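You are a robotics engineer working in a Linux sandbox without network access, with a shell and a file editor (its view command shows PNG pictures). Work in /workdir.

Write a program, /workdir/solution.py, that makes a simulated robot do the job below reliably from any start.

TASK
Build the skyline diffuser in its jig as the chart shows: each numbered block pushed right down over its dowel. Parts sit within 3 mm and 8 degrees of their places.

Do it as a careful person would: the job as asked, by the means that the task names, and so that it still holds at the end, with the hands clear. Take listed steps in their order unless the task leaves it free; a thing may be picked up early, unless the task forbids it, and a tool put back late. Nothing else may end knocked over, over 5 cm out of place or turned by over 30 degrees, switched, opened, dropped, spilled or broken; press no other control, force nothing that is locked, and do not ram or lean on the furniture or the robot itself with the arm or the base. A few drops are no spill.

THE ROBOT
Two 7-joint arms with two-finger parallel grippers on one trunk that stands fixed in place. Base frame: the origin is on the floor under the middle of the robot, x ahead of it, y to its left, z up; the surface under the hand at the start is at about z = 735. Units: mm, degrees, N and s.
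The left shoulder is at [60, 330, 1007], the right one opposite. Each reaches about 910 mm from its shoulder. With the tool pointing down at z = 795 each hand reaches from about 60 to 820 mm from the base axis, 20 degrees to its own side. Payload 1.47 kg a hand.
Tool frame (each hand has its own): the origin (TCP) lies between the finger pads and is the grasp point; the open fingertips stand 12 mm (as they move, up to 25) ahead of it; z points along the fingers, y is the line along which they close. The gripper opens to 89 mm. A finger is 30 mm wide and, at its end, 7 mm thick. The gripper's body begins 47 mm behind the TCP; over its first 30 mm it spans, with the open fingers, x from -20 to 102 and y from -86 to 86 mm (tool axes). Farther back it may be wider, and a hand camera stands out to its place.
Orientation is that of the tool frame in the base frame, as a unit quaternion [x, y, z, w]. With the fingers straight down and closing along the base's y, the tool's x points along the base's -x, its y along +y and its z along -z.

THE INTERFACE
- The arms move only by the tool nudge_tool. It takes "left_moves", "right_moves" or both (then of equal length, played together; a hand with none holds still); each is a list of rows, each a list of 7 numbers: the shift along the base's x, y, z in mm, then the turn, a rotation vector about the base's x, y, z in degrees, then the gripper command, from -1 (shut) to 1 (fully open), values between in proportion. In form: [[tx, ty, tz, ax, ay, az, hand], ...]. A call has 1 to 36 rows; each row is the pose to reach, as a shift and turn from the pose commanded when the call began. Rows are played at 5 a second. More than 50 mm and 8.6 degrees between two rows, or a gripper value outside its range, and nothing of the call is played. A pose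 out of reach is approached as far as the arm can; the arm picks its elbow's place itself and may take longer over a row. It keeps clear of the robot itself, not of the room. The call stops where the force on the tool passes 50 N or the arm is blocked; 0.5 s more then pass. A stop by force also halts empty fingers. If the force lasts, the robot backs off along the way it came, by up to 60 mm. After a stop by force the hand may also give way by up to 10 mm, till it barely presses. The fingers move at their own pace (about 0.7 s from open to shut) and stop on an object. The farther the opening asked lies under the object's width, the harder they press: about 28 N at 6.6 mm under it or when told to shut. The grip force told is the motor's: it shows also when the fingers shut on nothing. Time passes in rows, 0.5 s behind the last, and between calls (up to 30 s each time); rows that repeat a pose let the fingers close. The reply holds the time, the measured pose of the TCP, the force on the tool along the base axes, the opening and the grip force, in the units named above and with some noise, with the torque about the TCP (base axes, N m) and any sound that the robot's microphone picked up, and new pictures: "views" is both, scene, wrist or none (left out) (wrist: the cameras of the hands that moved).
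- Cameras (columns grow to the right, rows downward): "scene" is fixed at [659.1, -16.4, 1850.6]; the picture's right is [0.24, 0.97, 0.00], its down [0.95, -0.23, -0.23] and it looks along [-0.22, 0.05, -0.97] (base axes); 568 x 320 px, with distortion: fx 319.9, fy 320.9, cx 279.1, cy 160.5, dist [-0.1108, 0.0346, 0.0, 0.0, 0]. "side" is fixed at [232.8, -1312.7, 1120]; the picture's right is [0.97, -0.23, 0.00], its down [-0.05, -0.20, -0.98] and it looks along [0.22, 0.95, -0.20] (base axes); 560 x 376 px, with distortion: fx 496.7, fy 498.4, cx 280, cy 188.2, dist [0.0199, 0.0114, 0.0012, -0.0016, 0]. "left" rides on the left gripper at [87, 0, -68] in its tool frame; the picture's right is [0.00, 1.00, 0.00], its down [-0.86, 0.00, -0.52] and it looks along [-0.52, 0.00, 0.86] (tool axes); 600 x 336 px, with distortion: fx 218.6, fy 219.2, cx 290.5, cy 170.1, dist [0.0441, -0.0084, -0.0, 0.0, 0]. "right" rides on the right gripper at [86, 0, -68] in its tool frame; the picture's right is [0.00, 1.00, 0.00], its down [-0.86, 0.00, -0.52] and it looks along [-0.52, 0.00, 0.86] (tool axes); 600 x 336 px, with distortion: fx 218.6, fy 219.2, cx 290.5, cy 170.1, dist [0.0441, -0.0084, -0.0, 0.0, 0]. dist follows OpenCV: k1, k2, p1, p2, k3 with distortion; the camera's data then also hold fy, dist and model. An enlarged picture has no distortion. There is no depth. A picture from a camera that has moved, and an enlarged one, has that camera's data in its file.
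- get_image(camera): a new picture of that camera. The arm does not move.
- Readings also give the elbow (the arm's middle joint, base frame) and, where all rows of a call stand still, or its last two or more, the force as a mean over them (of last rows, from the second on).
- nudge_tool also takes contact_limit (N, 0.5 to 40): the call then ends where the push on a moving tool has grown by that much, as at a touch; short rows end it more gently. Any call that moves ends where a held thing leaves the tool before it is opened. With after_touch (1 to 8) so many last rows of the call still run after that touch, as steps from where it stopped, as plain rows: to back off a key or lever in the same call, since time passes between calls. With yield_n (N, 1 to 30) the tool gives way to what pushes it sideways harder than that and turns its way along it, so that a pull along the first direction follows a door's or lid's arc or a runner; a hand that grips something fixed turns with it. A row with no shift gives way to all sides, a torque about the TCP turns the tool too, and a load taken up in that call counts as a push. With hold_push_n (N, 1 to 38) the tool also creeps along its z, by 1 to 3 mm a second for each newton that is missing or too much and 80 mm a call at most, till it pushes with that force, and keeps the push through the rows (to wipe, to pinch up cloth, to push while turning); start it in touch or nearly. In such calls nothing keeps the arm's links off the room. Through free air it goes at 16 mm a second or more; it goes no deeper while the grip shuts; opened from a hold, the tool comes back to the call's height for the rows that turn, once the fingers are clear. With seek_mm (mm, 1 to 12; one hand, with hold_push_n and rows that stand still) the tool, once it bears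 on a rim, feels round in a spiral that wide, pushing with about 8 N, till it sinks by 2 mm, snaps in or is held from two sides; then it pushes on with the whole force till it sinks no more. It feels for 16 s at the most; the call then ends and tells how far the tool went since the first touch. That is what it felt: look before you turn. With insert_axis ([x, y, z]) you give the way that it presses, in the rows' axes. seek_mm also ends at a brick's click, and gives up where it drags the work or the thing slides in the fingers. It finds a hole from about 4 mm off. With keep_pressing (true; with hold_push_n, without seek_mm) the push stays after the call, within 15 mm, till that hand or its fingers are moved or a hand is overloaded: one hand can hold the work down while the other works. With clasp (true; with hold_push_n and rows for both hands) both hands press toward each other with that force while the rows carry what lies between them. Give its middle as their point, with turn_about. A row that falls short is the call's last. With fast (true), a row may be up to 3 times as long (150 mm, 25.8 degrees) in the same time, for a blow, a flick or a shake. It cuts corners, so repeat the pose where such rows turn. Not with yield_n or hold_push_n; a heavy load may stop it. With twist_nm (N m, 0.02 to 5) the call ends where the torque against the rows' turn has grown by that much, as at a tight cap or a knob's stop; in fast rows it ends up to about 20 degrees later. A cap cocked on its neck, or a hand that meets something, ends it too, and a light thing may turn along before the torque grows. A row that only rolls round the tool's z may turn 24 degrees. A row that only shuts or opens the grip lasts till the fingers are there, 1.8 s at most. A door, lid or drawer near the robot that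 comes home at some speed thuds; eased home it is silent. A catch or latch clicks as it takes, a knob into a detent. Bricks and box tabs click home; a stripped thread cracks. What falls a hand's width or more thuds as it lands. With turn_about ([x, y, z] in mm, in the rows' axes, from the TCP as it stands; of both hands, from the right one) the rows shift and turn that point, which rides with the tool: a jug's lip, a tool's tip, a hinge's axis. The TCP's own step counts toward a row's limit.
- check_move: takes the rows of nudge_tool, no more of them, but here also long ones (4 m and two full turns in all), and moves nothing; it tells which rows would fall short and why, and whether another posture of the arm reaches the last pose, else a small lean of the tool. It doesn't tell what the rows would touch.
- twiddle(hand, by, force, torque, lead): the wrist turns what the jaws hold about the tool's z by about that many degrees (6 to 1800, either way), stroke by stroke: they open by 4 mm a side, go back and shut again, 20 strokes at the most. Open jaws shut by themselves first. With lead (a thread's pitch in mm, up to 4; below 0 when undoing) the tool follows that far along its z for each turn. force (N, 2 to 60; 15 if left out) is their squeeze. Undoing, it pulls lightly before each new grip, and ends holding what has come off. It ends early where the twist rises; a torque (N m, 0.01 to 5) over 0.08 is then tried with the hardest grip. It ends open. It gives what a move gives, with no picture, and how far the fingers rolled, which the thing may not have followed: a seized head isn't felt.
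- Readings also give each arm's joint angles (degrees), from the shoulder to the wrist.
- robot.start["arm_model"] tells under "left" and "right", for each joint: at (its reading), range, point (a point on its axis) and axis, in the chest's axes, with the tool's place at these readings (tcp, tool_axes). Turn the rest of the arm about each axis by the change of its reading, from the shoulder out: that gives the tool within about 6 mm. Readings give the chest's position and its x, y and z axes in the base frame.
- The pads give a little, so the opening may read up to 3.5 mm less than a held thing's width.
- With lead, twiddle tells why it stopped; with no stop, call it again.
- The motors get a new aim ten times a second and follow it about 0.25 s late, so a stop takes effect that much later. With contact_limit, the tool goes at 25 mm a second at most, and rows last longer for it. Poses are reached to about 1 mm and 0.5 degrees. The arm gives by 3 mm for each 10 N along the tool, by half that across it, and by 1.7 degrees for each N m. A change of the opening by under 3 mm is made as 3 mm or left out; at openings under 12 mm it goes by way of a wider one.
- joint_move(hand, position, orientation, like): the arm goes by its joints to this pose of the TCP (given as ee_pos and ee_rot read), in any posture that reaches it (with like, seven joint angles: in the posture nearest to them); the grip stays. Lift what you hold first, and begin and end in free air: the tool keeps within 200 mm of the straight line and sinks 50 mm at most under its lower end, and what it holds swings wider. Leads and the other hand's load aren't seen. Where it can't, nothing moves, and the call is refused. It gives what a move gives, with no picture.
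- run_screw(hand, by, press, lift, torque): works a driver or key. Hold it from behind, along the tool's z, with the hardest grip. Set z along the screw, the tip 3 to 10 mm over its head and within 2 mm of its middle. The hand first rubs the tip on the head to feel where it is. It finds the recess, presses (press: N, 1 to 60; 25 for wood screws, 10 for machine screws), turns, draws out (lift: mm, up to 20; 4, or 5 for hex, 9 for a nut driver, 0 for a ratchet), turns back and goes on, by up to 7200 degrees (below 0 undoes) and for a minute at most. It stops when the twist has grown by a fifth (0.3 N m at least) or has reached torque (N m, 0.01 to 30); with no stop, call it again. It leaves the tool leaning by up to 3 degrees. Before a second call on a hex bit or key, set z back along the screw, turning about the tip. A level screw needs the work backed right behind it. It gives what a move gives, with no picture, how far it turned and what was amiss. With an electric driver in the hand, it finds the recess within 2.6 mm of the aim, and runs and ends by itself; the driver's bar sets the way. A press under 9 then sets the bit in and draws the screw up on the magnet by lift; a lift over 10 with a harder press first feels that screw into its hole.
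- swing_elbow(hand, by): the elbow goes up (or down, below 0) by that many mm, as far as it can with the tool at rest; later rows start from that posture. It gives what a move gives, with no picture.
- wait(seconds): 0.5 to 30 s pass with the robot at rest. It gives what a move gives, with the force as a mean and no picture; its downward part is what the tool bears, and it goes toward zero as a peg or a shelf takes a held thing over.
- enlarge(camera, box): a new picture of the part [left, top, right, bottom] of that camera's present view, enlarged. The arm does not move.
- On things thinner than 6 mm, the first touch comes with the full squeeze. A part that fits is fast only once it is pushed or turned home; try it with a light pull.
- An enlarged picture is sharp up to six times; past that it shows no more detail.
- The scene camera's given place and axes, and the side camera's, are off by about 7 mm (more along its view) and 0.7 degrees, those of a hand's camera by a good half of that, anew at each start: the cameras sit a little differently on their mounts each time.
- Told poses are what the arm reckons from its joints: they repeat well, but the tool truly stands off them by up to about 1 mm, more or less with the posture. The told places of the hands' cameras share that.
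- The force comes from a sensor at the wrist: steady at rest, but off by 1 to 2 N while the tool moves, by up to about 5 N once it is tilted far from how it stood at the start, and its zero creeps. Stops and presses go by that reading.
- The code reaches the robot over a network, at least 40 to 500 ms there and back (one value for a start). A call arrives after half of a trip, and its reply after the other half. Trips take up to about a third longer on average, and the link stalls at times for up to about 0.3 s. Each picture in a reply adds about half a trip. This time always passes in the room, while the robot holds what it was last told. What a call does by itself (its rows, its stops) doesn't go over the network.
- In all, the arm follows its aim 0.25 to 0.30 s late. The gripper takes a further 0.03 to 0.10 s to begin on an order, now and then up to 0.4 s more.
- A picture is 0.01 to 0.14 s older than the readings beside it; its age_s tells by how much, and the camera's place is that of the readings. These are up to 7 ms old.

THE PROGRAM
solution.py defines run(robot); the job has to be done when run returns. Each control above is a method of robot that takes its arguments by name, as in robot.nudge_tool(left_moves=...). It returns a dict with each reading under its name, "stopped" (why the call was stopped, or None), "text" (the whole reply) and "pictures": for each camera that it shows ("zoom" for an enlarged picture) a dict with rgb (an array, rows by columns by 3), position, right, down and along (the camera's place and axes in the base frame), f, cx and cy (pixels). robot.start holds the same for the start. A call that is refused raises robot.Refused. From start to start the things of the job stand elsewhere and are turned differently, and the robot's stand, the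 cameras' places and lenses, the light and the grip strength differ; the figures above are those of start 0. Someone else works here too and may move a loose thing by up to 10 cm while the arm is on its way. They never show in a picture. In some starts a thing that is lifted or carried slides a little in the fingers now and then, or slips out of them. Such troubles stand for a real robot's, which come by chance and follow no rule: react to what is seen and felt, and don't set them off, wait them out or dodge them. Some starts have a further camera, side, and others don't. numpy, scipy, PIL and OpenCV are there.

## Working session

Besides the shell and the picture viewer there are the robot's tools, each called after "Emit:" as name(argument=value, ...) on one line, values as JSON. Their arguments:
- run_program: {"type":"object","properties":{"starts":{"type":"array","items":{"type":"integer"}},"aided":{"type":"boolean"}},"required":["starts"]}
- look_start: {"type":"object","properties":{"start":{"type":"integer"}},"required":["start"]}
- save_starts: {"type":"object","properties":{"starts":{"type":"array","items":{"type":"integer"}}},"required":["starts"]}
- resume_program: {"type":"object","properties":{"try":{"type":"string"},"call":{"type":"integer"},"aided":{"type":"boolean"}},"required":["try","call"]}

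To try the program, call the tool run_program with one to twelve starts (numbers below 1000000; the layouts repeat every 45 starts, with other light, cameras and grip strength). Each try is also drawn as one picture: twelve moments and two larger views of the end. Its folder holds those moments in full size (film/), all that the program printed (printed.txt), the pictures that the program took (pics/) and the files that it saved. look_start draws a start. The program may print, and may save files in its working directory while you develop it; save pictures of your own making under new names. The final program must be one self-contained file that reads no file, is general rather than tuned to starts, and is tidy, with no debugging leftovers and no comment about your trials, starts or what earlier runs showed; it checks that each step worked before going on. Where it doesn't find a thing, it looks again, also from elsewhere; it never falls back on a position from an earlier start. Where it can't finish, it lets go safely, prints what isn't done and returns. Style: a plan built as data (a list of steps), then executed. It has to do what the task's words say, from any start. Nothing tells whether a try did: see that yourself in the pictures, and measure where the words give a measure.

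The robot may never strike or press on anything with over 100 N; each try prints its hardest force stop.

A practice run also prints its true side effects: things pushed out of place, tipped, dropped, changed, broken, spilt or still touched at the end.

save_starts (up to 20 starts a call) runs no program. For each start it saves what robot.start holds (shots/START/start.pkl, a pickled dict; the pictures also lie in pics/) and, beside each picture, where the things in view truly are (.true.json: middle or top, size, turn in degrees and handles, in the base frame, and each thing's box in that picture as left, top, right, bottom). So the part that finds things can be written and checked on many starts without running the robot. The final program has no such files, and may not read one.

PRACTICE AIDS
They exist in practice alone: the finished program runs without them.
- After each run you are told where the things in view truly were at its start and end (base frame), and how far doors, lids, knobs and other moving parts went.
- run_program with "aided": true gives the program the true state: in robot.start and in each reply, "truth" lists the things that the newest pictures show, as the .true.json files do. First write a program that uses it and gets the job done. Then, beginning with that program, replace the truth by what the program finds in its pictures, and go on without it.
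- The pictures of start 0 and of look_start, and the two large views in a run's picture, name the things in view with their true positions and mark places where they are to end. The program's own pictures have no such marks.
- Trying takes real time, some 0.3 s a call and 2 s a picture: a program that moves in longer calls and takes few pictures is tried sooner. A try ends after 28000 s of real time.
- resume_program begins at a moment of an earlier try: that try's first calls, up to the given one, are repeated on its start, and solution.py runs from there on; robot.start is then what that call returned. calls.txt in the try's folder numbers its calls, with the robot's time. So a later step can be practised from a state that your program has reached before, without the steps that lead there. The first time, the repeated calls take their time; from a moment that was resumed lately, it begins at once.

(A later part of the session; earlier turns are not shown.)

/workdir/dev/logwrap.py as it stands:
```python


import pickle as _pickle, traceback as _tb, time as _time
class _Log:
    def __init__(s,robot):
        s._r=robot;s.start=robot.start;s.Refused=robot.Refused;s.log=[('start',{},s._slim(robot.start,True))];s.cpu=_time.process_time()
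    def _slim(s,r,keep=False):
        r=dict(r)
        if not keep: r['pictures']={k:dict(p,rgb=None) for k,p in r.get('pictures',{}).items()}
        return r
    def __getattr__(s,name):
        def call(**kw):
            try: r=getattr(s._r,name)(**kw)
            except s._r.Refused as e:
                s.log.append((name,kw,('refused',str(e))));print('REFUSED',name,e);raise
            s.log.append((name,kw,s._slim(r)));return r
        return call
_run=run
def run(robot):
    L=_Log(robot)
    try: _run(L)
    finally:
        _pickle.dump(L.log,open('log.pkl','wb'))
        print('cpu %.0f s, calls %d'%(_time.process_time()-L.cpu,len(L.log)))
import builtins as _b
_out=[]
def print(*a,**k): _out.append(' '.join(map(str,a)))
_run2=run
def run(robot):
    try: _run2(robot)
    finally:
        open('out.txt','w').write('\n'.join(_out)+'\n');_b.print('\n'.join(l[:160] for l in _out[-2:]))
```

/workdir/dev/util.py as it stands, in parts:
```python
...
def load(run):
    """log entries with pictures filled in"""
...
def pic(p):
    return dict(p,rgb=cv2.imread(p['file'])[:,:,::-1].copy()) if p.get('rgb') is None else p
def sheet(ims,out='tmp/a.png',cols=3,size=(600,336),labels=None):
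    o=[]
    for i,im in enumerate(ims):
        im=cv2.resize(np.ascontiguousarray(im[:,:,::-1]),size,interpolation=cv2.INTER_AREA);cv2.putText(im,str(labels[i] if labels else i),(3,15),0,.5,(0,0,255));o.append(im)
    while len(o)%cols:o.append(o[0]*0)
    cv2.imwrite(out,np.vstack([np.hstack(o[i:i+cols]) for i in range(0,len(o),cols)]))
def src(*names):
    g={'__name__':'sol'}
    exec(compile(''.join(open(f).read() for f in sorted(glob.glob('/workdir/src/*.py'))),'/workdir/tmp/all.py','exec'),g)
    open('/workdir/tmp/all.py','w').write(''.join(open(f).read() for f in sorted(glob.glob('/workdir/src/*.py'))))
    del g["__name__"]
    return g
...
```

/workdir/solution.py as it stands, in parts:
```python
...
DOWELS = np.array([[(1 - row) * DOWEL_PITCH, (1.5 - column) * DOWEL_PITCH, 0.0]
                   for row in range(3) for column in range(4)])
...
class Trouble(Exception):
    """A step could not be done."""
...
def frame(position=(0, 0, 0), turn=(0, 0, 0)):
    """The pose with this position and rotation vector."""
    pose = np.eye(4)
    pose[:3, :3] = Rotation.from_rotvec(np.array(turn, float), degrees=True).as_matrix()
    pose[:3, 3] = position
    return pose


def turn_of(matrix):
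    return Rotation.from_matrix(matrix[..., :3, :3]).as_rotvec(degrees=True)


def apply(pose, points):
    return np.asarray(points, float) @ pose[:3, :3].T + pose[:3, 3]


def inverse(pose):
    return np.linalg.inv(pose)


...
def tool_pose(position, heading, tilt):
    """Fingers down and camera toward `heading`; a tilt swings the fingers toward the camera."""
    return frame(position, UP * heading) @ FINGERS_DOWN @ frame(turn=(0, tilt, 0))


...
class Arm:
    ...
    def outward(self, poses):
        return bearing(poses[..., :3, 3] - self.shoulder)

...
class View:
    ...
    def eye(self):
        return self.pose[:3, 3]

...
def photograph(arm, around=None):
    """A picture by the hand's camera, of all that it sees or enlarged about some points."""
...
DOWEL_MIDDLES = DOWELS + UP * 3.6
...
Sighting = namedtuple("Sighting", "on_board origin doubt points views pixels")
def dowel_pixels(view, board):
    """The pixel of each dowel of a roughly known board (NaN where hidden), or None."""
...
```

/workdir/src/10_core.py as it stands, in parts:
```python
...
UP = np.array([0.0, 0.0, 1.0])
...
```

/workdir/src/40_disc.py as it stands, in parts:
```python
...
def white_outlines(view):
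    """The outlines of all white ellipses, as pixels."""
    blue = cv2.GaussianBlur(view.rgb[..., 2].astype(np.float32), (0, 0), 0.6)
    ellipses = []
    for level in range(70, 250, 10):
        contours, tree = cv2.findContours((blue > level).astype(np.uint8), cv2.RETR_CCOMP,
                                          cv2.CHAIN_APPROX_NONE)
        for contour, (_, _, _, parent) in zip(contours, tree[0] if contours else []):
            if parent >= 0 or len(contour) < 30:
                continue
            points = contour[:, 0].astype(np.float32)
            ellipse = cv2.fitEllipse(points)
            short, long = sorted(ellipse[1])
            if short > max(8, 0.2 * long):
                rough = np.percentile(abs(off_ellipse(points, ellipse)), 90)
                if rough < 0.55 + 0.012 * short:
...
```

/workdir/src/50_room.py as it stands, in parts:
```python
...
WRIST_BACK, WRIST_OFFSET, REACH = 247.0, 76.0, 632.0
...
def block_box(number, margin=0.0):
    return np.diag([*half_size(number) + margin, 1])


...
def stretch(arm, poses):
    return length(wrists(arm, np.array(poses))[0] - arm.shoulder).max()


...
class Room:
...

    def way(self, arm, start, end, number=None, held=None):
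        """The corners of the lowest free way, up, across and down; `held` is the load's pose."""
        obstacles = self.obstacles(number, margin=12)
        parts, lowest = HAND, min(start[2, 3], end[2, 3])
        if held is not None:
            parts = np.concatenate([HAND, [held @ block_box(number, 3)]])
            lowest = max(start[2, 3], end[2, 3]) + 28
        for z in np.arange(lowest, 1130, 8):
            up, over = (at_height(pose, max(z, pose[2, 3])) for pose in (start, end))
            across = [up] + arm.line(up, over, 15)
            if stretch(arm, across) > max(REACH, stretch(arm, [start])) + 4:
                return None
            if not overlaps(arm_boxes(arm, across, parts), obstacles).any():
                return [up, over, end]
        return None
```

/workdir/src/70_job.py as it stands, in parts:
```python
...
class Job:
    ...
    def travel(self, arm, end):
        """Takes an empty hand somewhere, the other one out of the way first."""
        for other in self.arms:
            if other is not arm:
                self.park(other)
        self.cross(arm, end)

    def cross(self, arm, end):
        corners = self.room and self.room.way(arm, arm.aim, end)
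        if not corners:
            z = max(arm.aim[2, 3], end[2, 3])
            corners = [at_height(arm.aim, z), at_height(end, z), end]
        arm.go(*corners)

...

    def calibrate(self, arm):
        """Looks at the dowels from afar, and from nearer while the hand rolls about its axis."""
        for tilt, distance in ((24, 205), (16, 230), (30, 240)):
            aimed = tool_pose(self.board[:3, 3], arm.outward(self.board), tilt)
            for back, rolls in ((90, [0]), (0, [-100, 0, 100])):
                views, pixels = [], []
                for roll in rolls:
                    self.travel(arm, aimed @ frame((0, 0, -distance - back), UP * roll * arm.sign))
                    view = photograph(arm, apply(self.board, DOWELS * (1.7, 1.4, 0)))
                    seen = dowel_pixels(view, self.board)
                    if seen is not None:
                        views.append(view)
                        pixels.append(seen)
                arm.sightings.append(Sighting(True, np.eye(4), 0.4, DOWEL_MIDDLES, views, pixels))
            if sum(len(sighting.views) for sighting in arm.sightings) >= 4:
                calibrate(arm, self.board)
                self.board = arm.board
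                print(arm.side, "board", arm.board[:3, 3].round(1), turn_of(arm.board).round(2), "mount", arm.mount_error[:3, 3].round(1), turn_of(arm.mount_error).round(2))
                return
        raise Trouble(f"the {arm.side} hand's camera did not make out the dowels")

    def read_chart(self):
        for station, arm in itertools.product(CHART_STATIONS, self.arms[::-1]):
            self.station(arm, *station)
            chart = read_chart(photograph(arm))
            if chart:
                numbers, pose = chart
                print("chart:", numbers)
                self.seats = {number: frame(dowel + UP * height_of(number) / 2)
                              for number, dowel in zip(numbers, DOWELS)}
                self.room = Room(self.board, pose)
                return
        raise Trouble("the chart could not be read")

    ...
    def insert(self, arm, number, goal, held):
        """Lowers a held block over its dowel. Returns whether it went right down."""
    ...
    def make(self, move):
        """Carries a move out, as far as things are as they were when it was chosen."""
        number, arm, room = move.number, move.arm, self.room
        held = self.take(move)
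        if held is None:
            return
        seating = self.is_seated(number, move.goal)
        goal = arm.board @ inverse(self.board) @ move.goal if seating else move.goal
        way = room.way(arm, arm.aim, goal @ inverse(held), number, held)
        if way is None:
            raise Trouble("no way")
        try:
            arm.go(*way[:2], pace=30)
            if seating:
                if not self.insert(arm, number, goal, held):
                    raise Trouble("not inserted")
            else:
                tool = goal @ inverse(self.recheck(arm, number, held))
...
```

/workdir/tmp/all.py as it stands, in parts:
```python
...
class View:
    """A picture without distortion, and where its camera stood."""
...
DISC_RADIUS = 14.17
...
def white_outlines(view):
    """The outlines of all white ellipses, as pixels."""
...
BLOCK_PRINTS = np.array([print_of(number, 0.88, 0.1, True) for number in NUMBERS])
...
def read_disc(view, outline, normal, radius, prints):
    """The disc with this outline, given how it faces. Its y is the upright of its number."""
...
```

View /workdir/tmp/a.png

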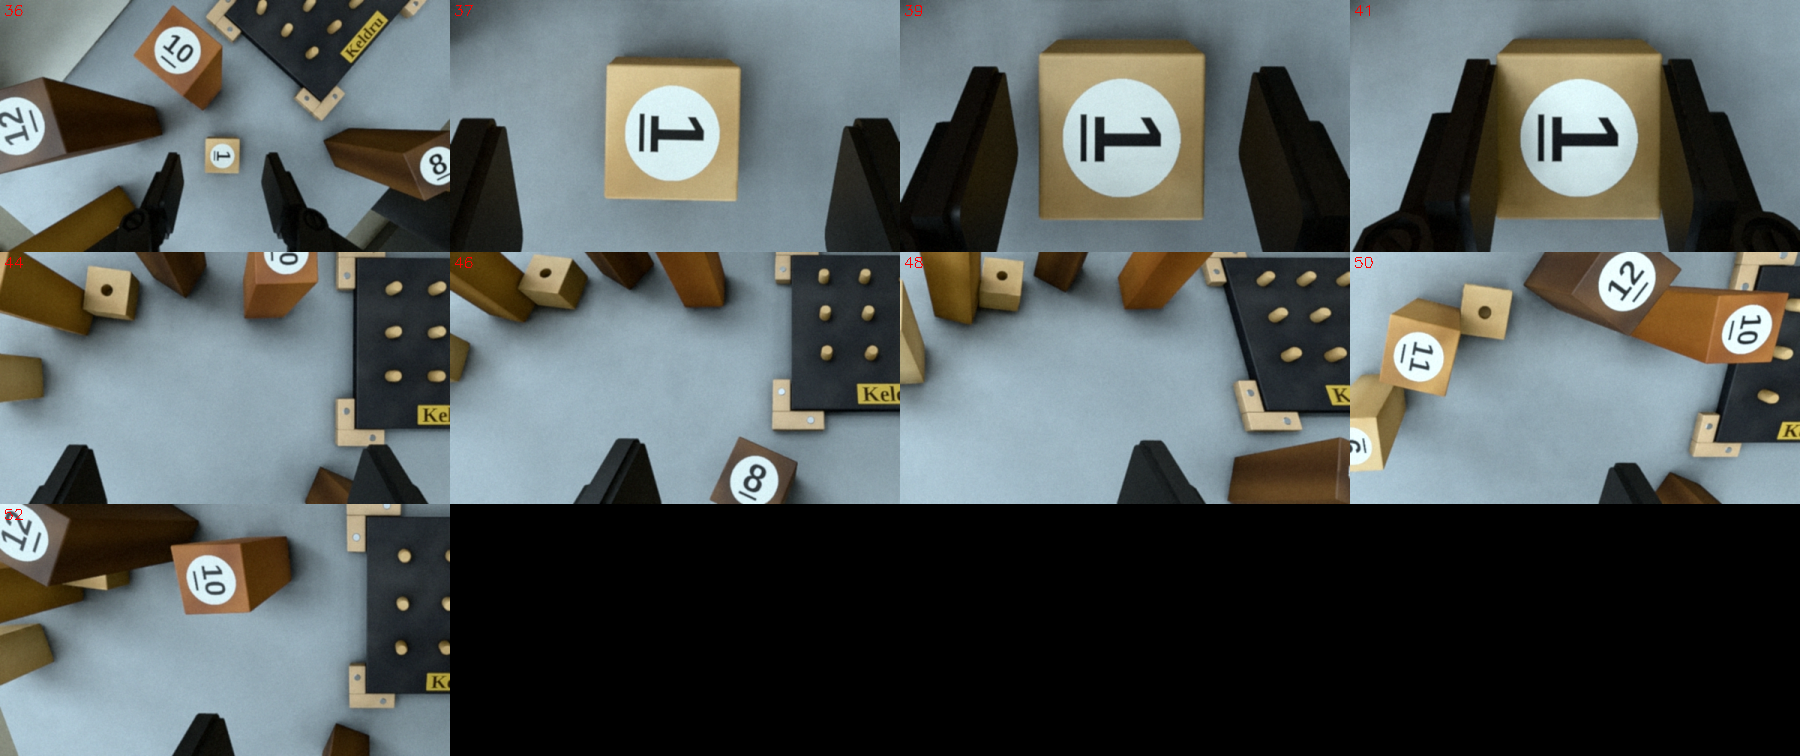

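```bash
cd /workdir; cat > tmp/t13.py <<'E'
import sys;sys.path.insert(0,'dev')
from util import *
globals().update(src())
ims=[];lab=[]
for run in sys.argv[1:]:
    L=load(run);last=None;c=0
    for i,(n,k,r) in enumerate(L):
        if n=='nudge_tool': last=r
        if n=='enlarge' and last and abs(last[k['camera']+'_gripper_width']-40)<1:
            v=View(pic(r['pictures']['zoom']));O=white_outlines(v)
            m=[read_disc(v,o,UP,DISC_RADIUS,BLOCK_PRINTS).match for o in O]
            if max(m+[0])<.85 and c<4:
                c+=1;im=v.rgb.copy()
                for o in O:
                    for p in o: cv2.circle(im,(int(p[0]),int(p[1])),1,(255,0,0))
                ims.append(im);lab.append(f'{run[-6:]} {i} {np.round(m,2)}')
sheet(ims,cols=4,size=(450,252),labels=lab)
E
python3 tmp/t13.py runs/013_start3 runs/013_start4 runs/013_start5
```

```text
(no output)
```

View /workdir/tmp/a.png

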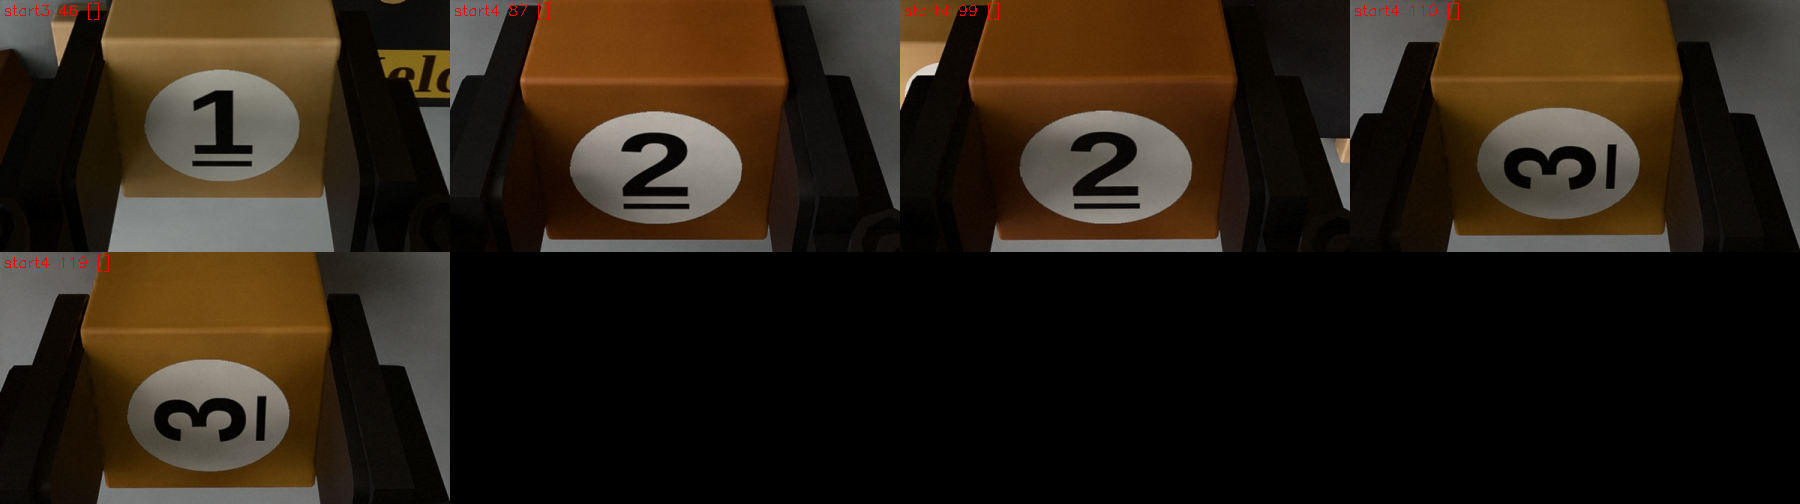

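```bash
cd /workdir; python3 - <<'E'
s=open('src/40_disc.py').read()
s=s.replace('''    blue = cv2.GaussianBlur(view.rgb[..., 2].astype(np.float32), (0, 0), 0.6)
    ellipses = []
    for level in range(70, 250, 10):
        contours, tree = cv2.findContours((blue > level).astype(np.uint8), cv2.RETR_CCOMP,
                                          cv2.CHAIN_APPROX_NONE)
''','''    red, _, blue = cv2.split(cv2.GaussianBlur(view.rgb.astype(np.float32), (0, 0), 0.6))
    masks = [blue > level for level in np.geomspace(18, 240, 32)]
    masks += [blue > ratio * red + 4 for ratio in (0.35, 0.45, 0.55, 0.65, 0.75)]
    ellipses = []
    for mask in masks:
        contours, tree = cv2.findContours(mask.astype(np.uint8), cv2.RETR_CCOMP, cv2.CHAIN_APPROX_NONE)
''')
open('src/40_disc.py','w').write(s)
s=open('src/70_job.py').read()
a=s.index('    def calibrate');b=s.index('    def read_chart')
s=s[:a]+'''    def calibrate(self, arm):
        """Looks at the dowels from two sides, and from nearer while the hand rolls about its axis."""
        for tilt, distance in ((24, 205), (16, 230), (30, 240)):
            aimed = tool_pose(self.board[:3, 3], arm.outward(self.board), tilt)
            for aside, back, roll in ((100, 80, 0), (-100, 80, 0), (0, 0, -100), (0, 0, 0), (0, 0, 100)):
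                self.travel(arm, aimed @ frame((0, aside * arm.sign, -distance - back), UP * roll * arm.sign))
                view = photograph(arm, apply(self.board, DOWELS * (1.7, 1.4, 0)))
                pixels = dowel_pixels(view, self.board)
                if pixels is not None:
                    arm.sightings.append(Sighting(True, np.eye(4), 0.5 if back else 0.25,
                                                  DOWEL_MIDDLES, [view], [pixels]))
            if len(arm.sightings) >= 5:
                calibrate(arm, self.board)
                self.board = arm.board
                print(arm.side, "board", arm.board[:3, 3].round(1), turn_of(arm.board).round(2), "mount", arm.mount_error[:3, 3].round(1), turn_of(arm.mount_error).round(2))
                return
        raise Trouble(f"the {arm.side} hand's camera did not make out the dowels")

'''+s[b:]
s=s.replace("goal @ inverse(held), number, held)\n","goal @ inverse(held), number, held, slack=6)\n")
s=s.replace("self.room.way(arm, arm.aim, end)","self.room.way(arm, arm.aim, end, slack=6)")
open('src/70_job.py','w').write(s)
s=open('src/50_room.py').read()
s=s.replace("number=None, held=None):","number=None, held=None, slack=0.0):")
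s=s.replace("        for z in np.arange(lowest, 1130, 8):","        for z in np.arange(lowest, 1130, 8 - slack):")
s=s.replace("max(REACH, stretch(arm, [start])) + 4","max(REACH, stretch(arm, [start])) + 2 + slack")
s=s.replace("held @ block_box(number, 3)","held @ block_box(number, 5 - slack)")
open('src/50_room.py','w').write(s)
E
cat src/*.py dev/logwrap.py > solution.py; python3 -c "import solution"; python3 tmp/t13.py runs/013_start3 runs/013_start4 runs/013_start5 2>&1 | tail -1
python3 - <<'E'
import cv2,numpy as np,json,sys
sys.path.insert(0,'dev');from util import *
ims=[cv2.imread(f'/workdir/shots/{s}/pics/000_scene.png')[:,:,::-1] for s in range(45)]
sheet(ims,cols=9,size=(200,113))
E
```

```text
(no output)
```

View /workdir/tmp/a.png

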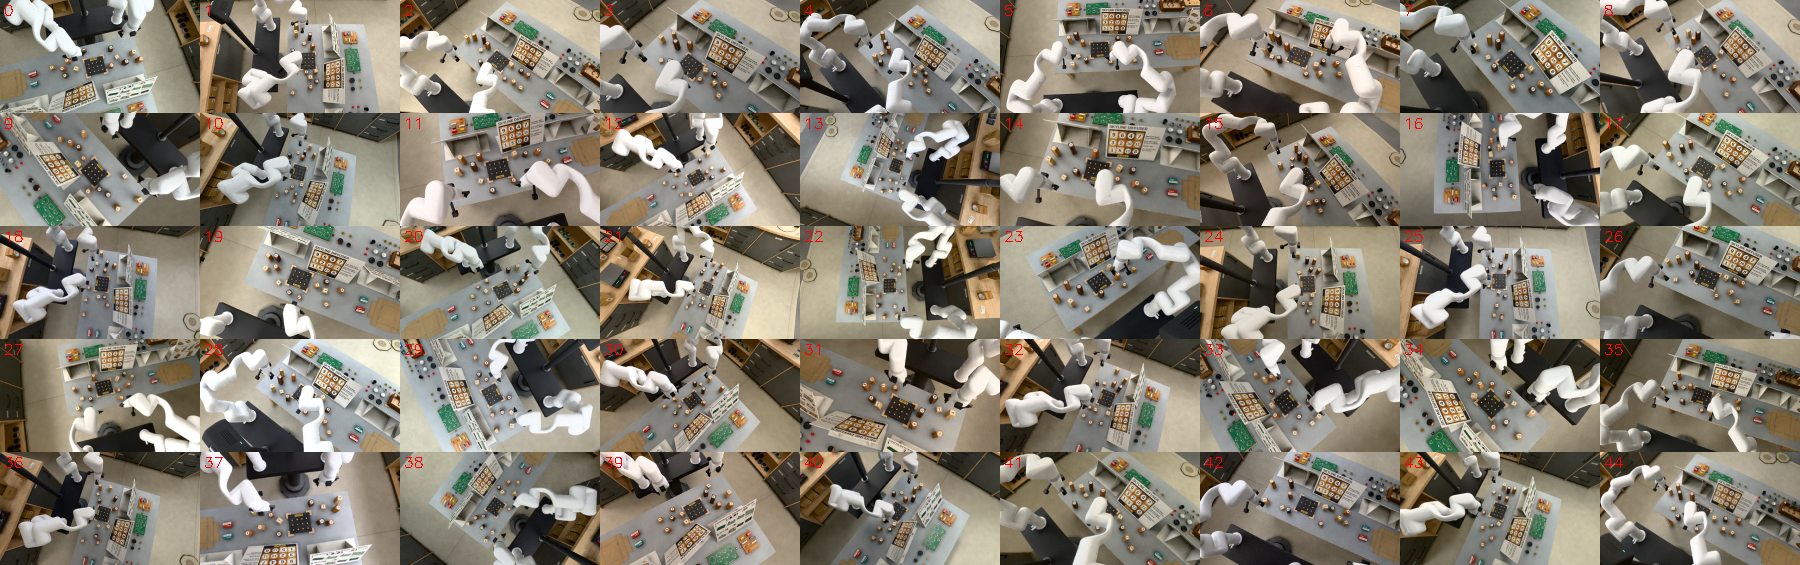

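Emit:
run_program(starts=[3,4,6,7,8,9], aided=true)

```text
start 3: the program ran to its end; ended at 453 s after 222 calls; force stops 0; side effects: none; picture: runs/014_start3/film.png
truly, at the start (base frame, mm): birch diffuser block middle [676.0, 357.0, 790.0], turned -89.0 degrees; birch diffuser block middle [523.0, 220.0, 750.0], turned -122.0 degrees; walnut diffuser block middle [560.0, 121.0, 785.0], turned -73.0 degrees; cherry diffuser block middle [612.0, -167.0, 755.0], turned 25.0 degrees; oak diffuser block middle [653.0, -285.0, 780.0], turned -107.0 degrees; oak diffuser block middle [599.0, -372.0, 760.0], turned 3.0 degrees; oak diffuser block middle [774.0, 279.0, 800.0], turned -37.0 degrees; walnut diffuser block middle [717.0, 194.0, 805.0], turned -79.0 degrees; cherry diffuser block middle [795.0, 99.0, 795.0], turned 11.0 degrees; birch diffuser block middle [697.0, -160.0, 770.0], turned -153.0 degrees; walnut diffuser block middle [720.0, -241.0, 765.0], turned 6.0 degrees; cherry diffuser block middle [699.0, -356.0, 775.0], turned 53.0 degrees; diffuser board middle [655.0, -20.0, 747.0], turned -90.0 degrees
truly, at the end (base frame, mm): birch diffuser block middle [708.0, 43.0, 802.0], turned -89.0 degrees; birch diffuser block middle [625.0, 42.0, 762.0], turned -89.0 degrees; walnut diffuser block middle [624.0, -82.0, 797.0], turned -90.0 degrees; cherry diffuser block middle [665.0, 1.0, 767.0], turned 0.0 degrees; oak diffuser block middle [707.0, -83.0, 792.0], turned -90.0 degrees; oak diffuser block middle [666.0, 43.0, 772.0], turned 0.0 degrees; oak diffuser block middle [666.0, -82.0, 812.0], turned -90.0 degrees; walnut diffuser block middle [625.0, -41.0, 817.0], turned -90.0 degrees; cherry diffuser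 block middle [666.0, -41.0, 807.0], turned -90.0 degrees; birch diffuser block middle [625.0, 1.0, 782.0], turned -180.0 degrees; walnut diffuser block middle [707.0, -40.0, 777.0], turned 1.0 degrees; cherry diffuser block middle [708.0, 0.0, 787.0], turned 91.0 degrees
  12 is off by [0.7 0.7] 0.4 -0.0
cpu 19 s, calls 223

start 4: the program ran to its end; ended at 482 s after 260 calls; force stops 0; side effects: none; picture: runs/014_start4/film.png
truly, at the start (base frame, mm): birch diffuser block middle [390.0, 123.0, 790.0], turned -60.0 degrees; birch diffuser block middle [476.0, 125.0, 750.0], turned -91.0 degrees; walnut diffuser block middle [392.0, 37.0, 785.0], turned 38.0 degrees; cherry diffuser block middle [460.0, -328.0, 755.0], turned -57.0 degrees; oak diffuser block middle [563.0, -284.0, 780.0], turned -160.0 degrees; oak diffuser block middle [532.0, -495.0, 760.0], turned 18.0 degrees; oak diffuser block middle [619.0, 263.0, 800.0], turned -136.0 degrees; walnut diffuser block middle [566.0, 153.0, 805.0], turned -91.0 degrees; cherry diffuser block middle [548.0, 85.0, 795.0], turned 58.0 degrees; birch diffuser block middle [655.0, -291.0, 770.0], turned -12.0 degrees; walnut diffuser block middle [640.0, -363.0, 765.0], turned 118.0 degrees; cherry diffuser block middle [571.0, -415.0, 775.0], turned -104.0 degrees; diffuser board middle [555.0, -120.0, 747.0], turned -90.0 degrees
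truly, at the end (base frame, mm): birch diffuser block middle [607.0, -57.0, 802.0], turned -89.0 degrees; birch diffuser block middle [524.0, -57.0, 762.0], turned -88.0 degrees; walnut diffuser block middle [524.0, -182.0, 797.0], turned 1.0 degrees; cherry diffuser block middle [566.0, -98.0, 767.0], turned -89.0 degrees; oak diffuser block middle [608.0, -182.0, 792.0], turned -89.0 degrees; oak diffuser block middle [566.0, -57.0, 772.0], turned 91.0 degrees; oak diffuser block middle [566.0, -182.0, 812.0], turned -180.0 degrees; walnut diffuser block middle [524.0, -140.0, 817.0], turned -90.0 degrees; cherry diffuser block middle [565.0, -140.0, 807.0], turned 1.0 degrees; birch diffuser block middle [524.0, -98.0, 782.0], turned 1.0 degrees; walnut diffuser block middle [607.0, -140.0, 777.0], turned 91.0 degrees; cherry diffuser block middle [608.0, -99.0, 787.0], turned -89.0 degrees
truly, parts that move: brown spares box inner wall turns from 90 (shut) to 0 (open) degrees: -0 at the start, -0 to -0 on the way, -0 at the end
  12 is off by [0.7 2. ] -0.1 -0.1
cpu 27 s, calls 261

start 6: the program ran to its end; ended at 180 s after 102 calls; force stops 0; side effects: none; picture: runs/014_start6/film.png
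truly, at the start (base frame, mm): birch diffuser block middle [464.0, 238.0, 790.0], turned 87.0 degrees; birch diffuser block middle [446.0, 166.0, 750.0], turned 4.0 degrees; walnut diffuser block middle [437.0, 77.0, 785.0], turned -67.0 degrees; cherry diffuser block middle [415.0, -194.0, 755.0], turned -23.0 degrees; oak diffuser block middle [452.0, -306.0, 780.0], turned -129.0 degrees; oak diffuser block middle [526.0, -471.0, 760.0], turned 12.0 degrees; oak diffuser block middle [628.0, 255.0, 800.0], turned -173.0 degrees; walnut diffuser block middle [615.0, 171.0, 805.0], turned -104.0 degrees; cherry diffuser block middle [579.0, 68.0, 795.0], turned 166.0 degrees; birch diffuser block middle [520.0, -248.0, 770.0], turned -173.0 degrees; walnut diffuser block middle [584.0, -299.0, 765.0], turned -78.0 degrees; cherry diffuser block middle [607.0, -420.0, 775.0], turned -132.0 degrees; diffuser chart middle [800.0, -308.0, 868.0], turned -87.0 degrees; diffuser board middle [555.0, -70.0, 747.0], turned -90.0 degrees
truly, at the end (base frame, mm): birch diffuser block middle [464.0, 238.0, 790.0], turned 87.0 degrees; birch diffuser block middle [446.0, 166.0, 750.0], turned 4.0 degrees; walnut diffuser block middle [437.0, 77.0, 785.0], turned -67.0 degrees; cherry diffuser block middle [415.0, -194.0, 755.0], turned -23.0 degrees; oak diffuser block middle [452.0, -306.0, 780.0], turned -129.0 degrees; oak diffuser block middle [526.0, -471.0, 760.0], turned 12.0 degrees; oak diffuser block middle [628.0, 255.0, 800.0], turned -173.0 degrees; walnut diffuser block middle [615.0, 171.0, 805.0], turned -104.0 degrees; cherry diffuser block middle [579.0, 68.0, 795.0], turned 166.0 degrees; birch diffuser block middle [520.0, -248.0, 770.0], turned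 -173.0 degrees; walnut diffuser block middle [584.0, -299.0, 765.0], turned -78.0 degrees; cherry diffuser block middle [607.0, -420.0, 775.0], turned -132.0 degrees; diffuser board middle [555.0, -70.0, 747.0], turned -90.0 degrees; leaflet middle [841.0, 170.0, 868.0], turned 90.0 degrees
Stopped: block 1 did not go down over its dowel. Not done: seat block 1, seat block 2, seat block 3, seat block 4, seat block 5, seat block 6, seat block 7, sea
cpu 7 s, calls 103

start 7: the program ran to its end; ended at 387 s after 215 calls; force stops 0; side effects: none; picture: runs/014_start7/film.png
truly, at the start (base frame, mm): birch diffuser block middle [450.0, 235.0, 790.0], turned 104.0 degrees; birch diffuser block middle [487.0, 106.0, 750.0], turned 66.0 degrees; walnut diffuser block middle [462.0, -11.0, 785.0], turned -90.0 degrees; cherry diffuser block middle [587.0, -204.0, 755.0], turned -13.0 degrees; oak diffuser block middle [466.0, -225.0, 780.0], turned -8.0 degrees; oak diffuser block middle [659.0, -356.0, 760.0], turned -148.0 degrees; oak diffuser block middle [594.0, 212.0, 800.0], turned 136.0 degrees; walnut diffuser block middle [618.0, 124.0, 805.0], turned 164.0 degrees; cherry diffuser block middle [699.0, 168.0, 795.0], turned -80.0 degrees; birch diffuser block middle [682.0, -214.0, 770.0], turned -89.0 degrees; walnut diffuser block middle [573.0, -341.0, 765.0], turned -110.0 degrees; cherry diffuser block middle [657.0, -439.0, 775.0], turned -69.0 degrees; binding post pack middle [540.0, -705.0, 746.0], turned -86.0 degrees; brown spares box right front ear middle [468.0, -876.0, 736.0], turned to -0.0 degrees (shut 90.0, open 0.0); spike pack middle [640.0, -705.0, 746.0], turned -86.0 degrees; brown spares box inner wall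 middle [585.0, -819.0, 736.0], turned to -0.0 degrees (shut 90.0, open 0.0)
truly, at the end (base frame, mm): birch diffuser block middle [658.0, -7.0, 802.0], turned 90.0 degrees; birch diffuser block middle [574.0, -7.0, 762.0], turned 90.0 degrees; walnut diffuser block middle [575.0, -132.0, 797.0], turned -90.0 degrees; cherry diffuser block middle [616.0, -49.0, 767.0], turned 0.0 degrees; oak diffuser block middle [658.0, -132.0, 792.0], turned 0.0 degrees; oak diffuser block middle [616.0, -7.0, 772.0], turned 0.0 degrees; oak diffuser block middle [616.0, -131.0, 812.0], turned 91.0 degrees; walnut diffuser block middle [575.0, -90.0, 817.0], turned -180.0 degrees; cherry diffuser block middle [616.0, -90.0, 807.0], turned -90.0 degrees; birch diffuser block middle [574.0, -48.0, 782.0], turned -90.0 degrees; walnut diffuser block middle [658.0, -90.0, 777.0], turned -90.0 degrees; cherry diffuser block middle [658.0, -49.0, 787.0], turned 0.0 degrees
truly, parts that move: brown spares box right front ear turns from 90 (shut) to 0 (open) degrees: -0 at the start, -0 to -0 on the way, -0 at the end; brown spares box inner wall turns from 90 (shut) to 0 (open) degrees: -0 at the start, -0 to -0 on the way, -0 at the end
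  12 is off by [1.5 1.5] 0.1 -0.0
cpu 20 s, calls 216

start 8: the program ran to its end; ended at 386 s after 213 calls; force stops 0; side effects: none; picture: runs/014_start8/film.png
truly, at the start (base frame, mm): birch diffuser block middle [611.0, 135.0, 790.0], turned 7.0 degrees; birch diffuser block middle [425.0, 53.0, 750.0], turned -71.0 degrees; walnut diffuser block middle [502.0, -17.0, 785.0], turned -46.0 degrees; cherry diffuser block middle [456.0, -249.0, 755.0], turned -170.0 degrees; oak diffuser block middle [594.0, -320.0, 780.0], turned -127.0 degrees; oak diffuser block middle [525.0, -579.0, 760.0], turned -144.0 degrees; oak diffuser block middle [471.0, 151.0, 800.0], turned 15.0 degrees; walnut diffuser block middle [673.0, 43.0, 805.0], turned -81.0 degrees; cherry diffuser block middle [602.0, 29.0, 795.0], turned 42.0 degrees; birch diffuser block middle [747.0, -244.0, 770.0], turned -65.0 degrees; walnut diffuser block middle [615.0, -432.0, 765.0], turned 179.0 degrees; cherry diffuser block middle [663.0, -518.0, 775.0], turned -136.0 degrees; diffuser board middle [605.0, -170.0, 747.0], turned -90.0 degrees
truly, at the end (base frame, mm): birch diffuser block middle [658.0, -107.0, 802.0], turned 91.0 degrees; birch diffuser block middle [575.0, -107.0, 762.0], turned -90.0 degrees; walnut diffuser block middle [575.0, -232.0, 797.0], turned -90.0 degrees; cherry diffuser block middle [616.0, -149.0, 767.0], turned -180.0 degrees; oak diffuser block middle [658.0, -232.0, 792.0], turned -90.0 degrees; oak diffuser block middle [616.0, -107.0, 772.0], turned -90.0 degrees; oak diffuser block middle [616.0, -232.0, 812.0], turned 0.0 degrees; walnut diffuser block middle [574.0, -191.0, 817.0], turned -90.0 degrees; cherry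 diffuser block middle [616.0, -190.0, 807.0], turned 0.0 degrees; birch diffuser block middle [574.0, -149.0, 782.0], turned -90.0 degrees; walnut diffuser block middle [658.0, -190.0, 777.0], turned -180.0 degrees; cherry diffuser block middle [658.0, -149.0, 787.0], turned -90.0 degrees
truly, parts that move: brown spares box inner wall turns from 90 (shut) to 0 (open) degrees: -0 at the start, -0 to -0 on the way, -0 at the end; brown spares box wall top turns from 90 (shut) to 0 (open) degrees: -0 at the start, -0 to -0 on the way, -0 at the end
  12 is off by [1.1 1.5] 0.1 -0.0
cpu 23 s, calls 214

start 9: the program ran to its end; ended at 399 s after 219 calls; force stops 0; side effects: none; picture: runs/014_start9/film.png
truly, at the start (base frame, mm): birch diffuser block middle [483.0, 250.0, 790.0], turned -102.0 degrees; birch diffuser block middle [429.0, 33.0, 750.0], turned -93.0 degrees; walnut diffuser block middle [669.0, -29.0, 785.0], turned 46.0 degrees; cherry diffuser block middle [594.0, -324.0, 755.0], turned -58.0 degrees; oak diffuser block middle [449.0, -490.0, 780.0], turned -129.0 degrees; oak diffuser block middle [640.0, -603.0, 760.0], turned -42.0 degrees; oak diffuser block middle [659.0, 177.0, 800.0], turned -52.0 degrees; walnut diffuser block middle [646.0, 47.0, 805.0], turned 140.0 degrees; cherry diffuser block middle [747.0, -76.0, 795.0], turned -5.0 degrees; birch diffuser block middle [666.0, -318.0, 770.0], turned 94.0 degrees; walnut diffuser block middle [564.0, -426.0, 765.0], turned -145.0 degrees; cherry diffuser block middle [593.0, -504.0, 775.0], turned -123.0 degrees; diffuser board middle [605.0, -170.0, 747.0], turned -90.0 degrees
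truly, at the end (base frame, mm): birch diffuser block middle [658.0, -107.0, 802.0], turned -89.0 degrees; birch diffuser block middle [574.0, -107.0, 762.0], turned -89.0 degrees; walnut diffuser block middle [575.0, -232.0, 797.0], turned 0.0 degrees; cherry diffuser block middle [616.0, -148.0, 767.0], turned -89.0 degrees; oak diffuser block middle [658.0, -232.0, 792.0], turned -89.0 degrees; oak diffuser block middle [616.0, -107.0, 772.0], turned 1.0 degrees; oak diffuser block middle [616.0, -232.0, 812.0], turned 1.0 degrees; walnut diffuser block middle [574.0, -190.0, 817.0], turned 90.0 degrees; cherry diffuser block middle [616.0, -190.0, 807.0], turned 1.0 degrees; birch diffuser block middle [574.0, -148.0, 782.0], turned 90.0 degrees; walnut diffuser block middle [657.0, -190.0, 777.0], turned -179.0 degrees; cherry diffuser block middle [658.0, -148.0, 787.0], turned -89.0 degrees
truly, parts that move: brown spares box inner wall turns from 90 (shut) to 0 (open) degrees: -0 at the start, -0 to -0 on the way, -0 at the end
  12 is off by [0.8 0.5] 0.3 0.1
cpu 25 s, calls 220
```

```bash
cd /workdir && ls && wc -l src/*.py dev/*.py && ls runs | tail -30
```

```text
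dev
pics
runs
shots
solution.py
src
start0
tmp
  212 src/10_core.py
   60 src/20_view.py
   78 src/30_board.py
  139 src/40_disc.py
   40 src/45_chart.py
   20 src/47_held.py
  135 src/50_room.py
  128 src/60_plan.py
  334 src/70_job.py
   36 dev/base.py
   11 dev/calls.py
   22 dev/e1.py
   40 dev/e2.py
   43 dev/e3.py
   29 dev/e4.py
   32 dev/logwrap.py
   46 dev/offline.py
   32 dev/util.py
 1437 total
004_start5
005_start0
006_start0
007_start0
008_start0
009_start10
009_start19
009_start2
010_start15
010_start2
010_start26
010_start27
010_start31
010_start42
010_start7
011_start1
012_start1
012_start2
013_start2
013_start3
013_start4
013_start5
014_start3
014_start4
014_start6
014_start7
014_start8
014_start9
```

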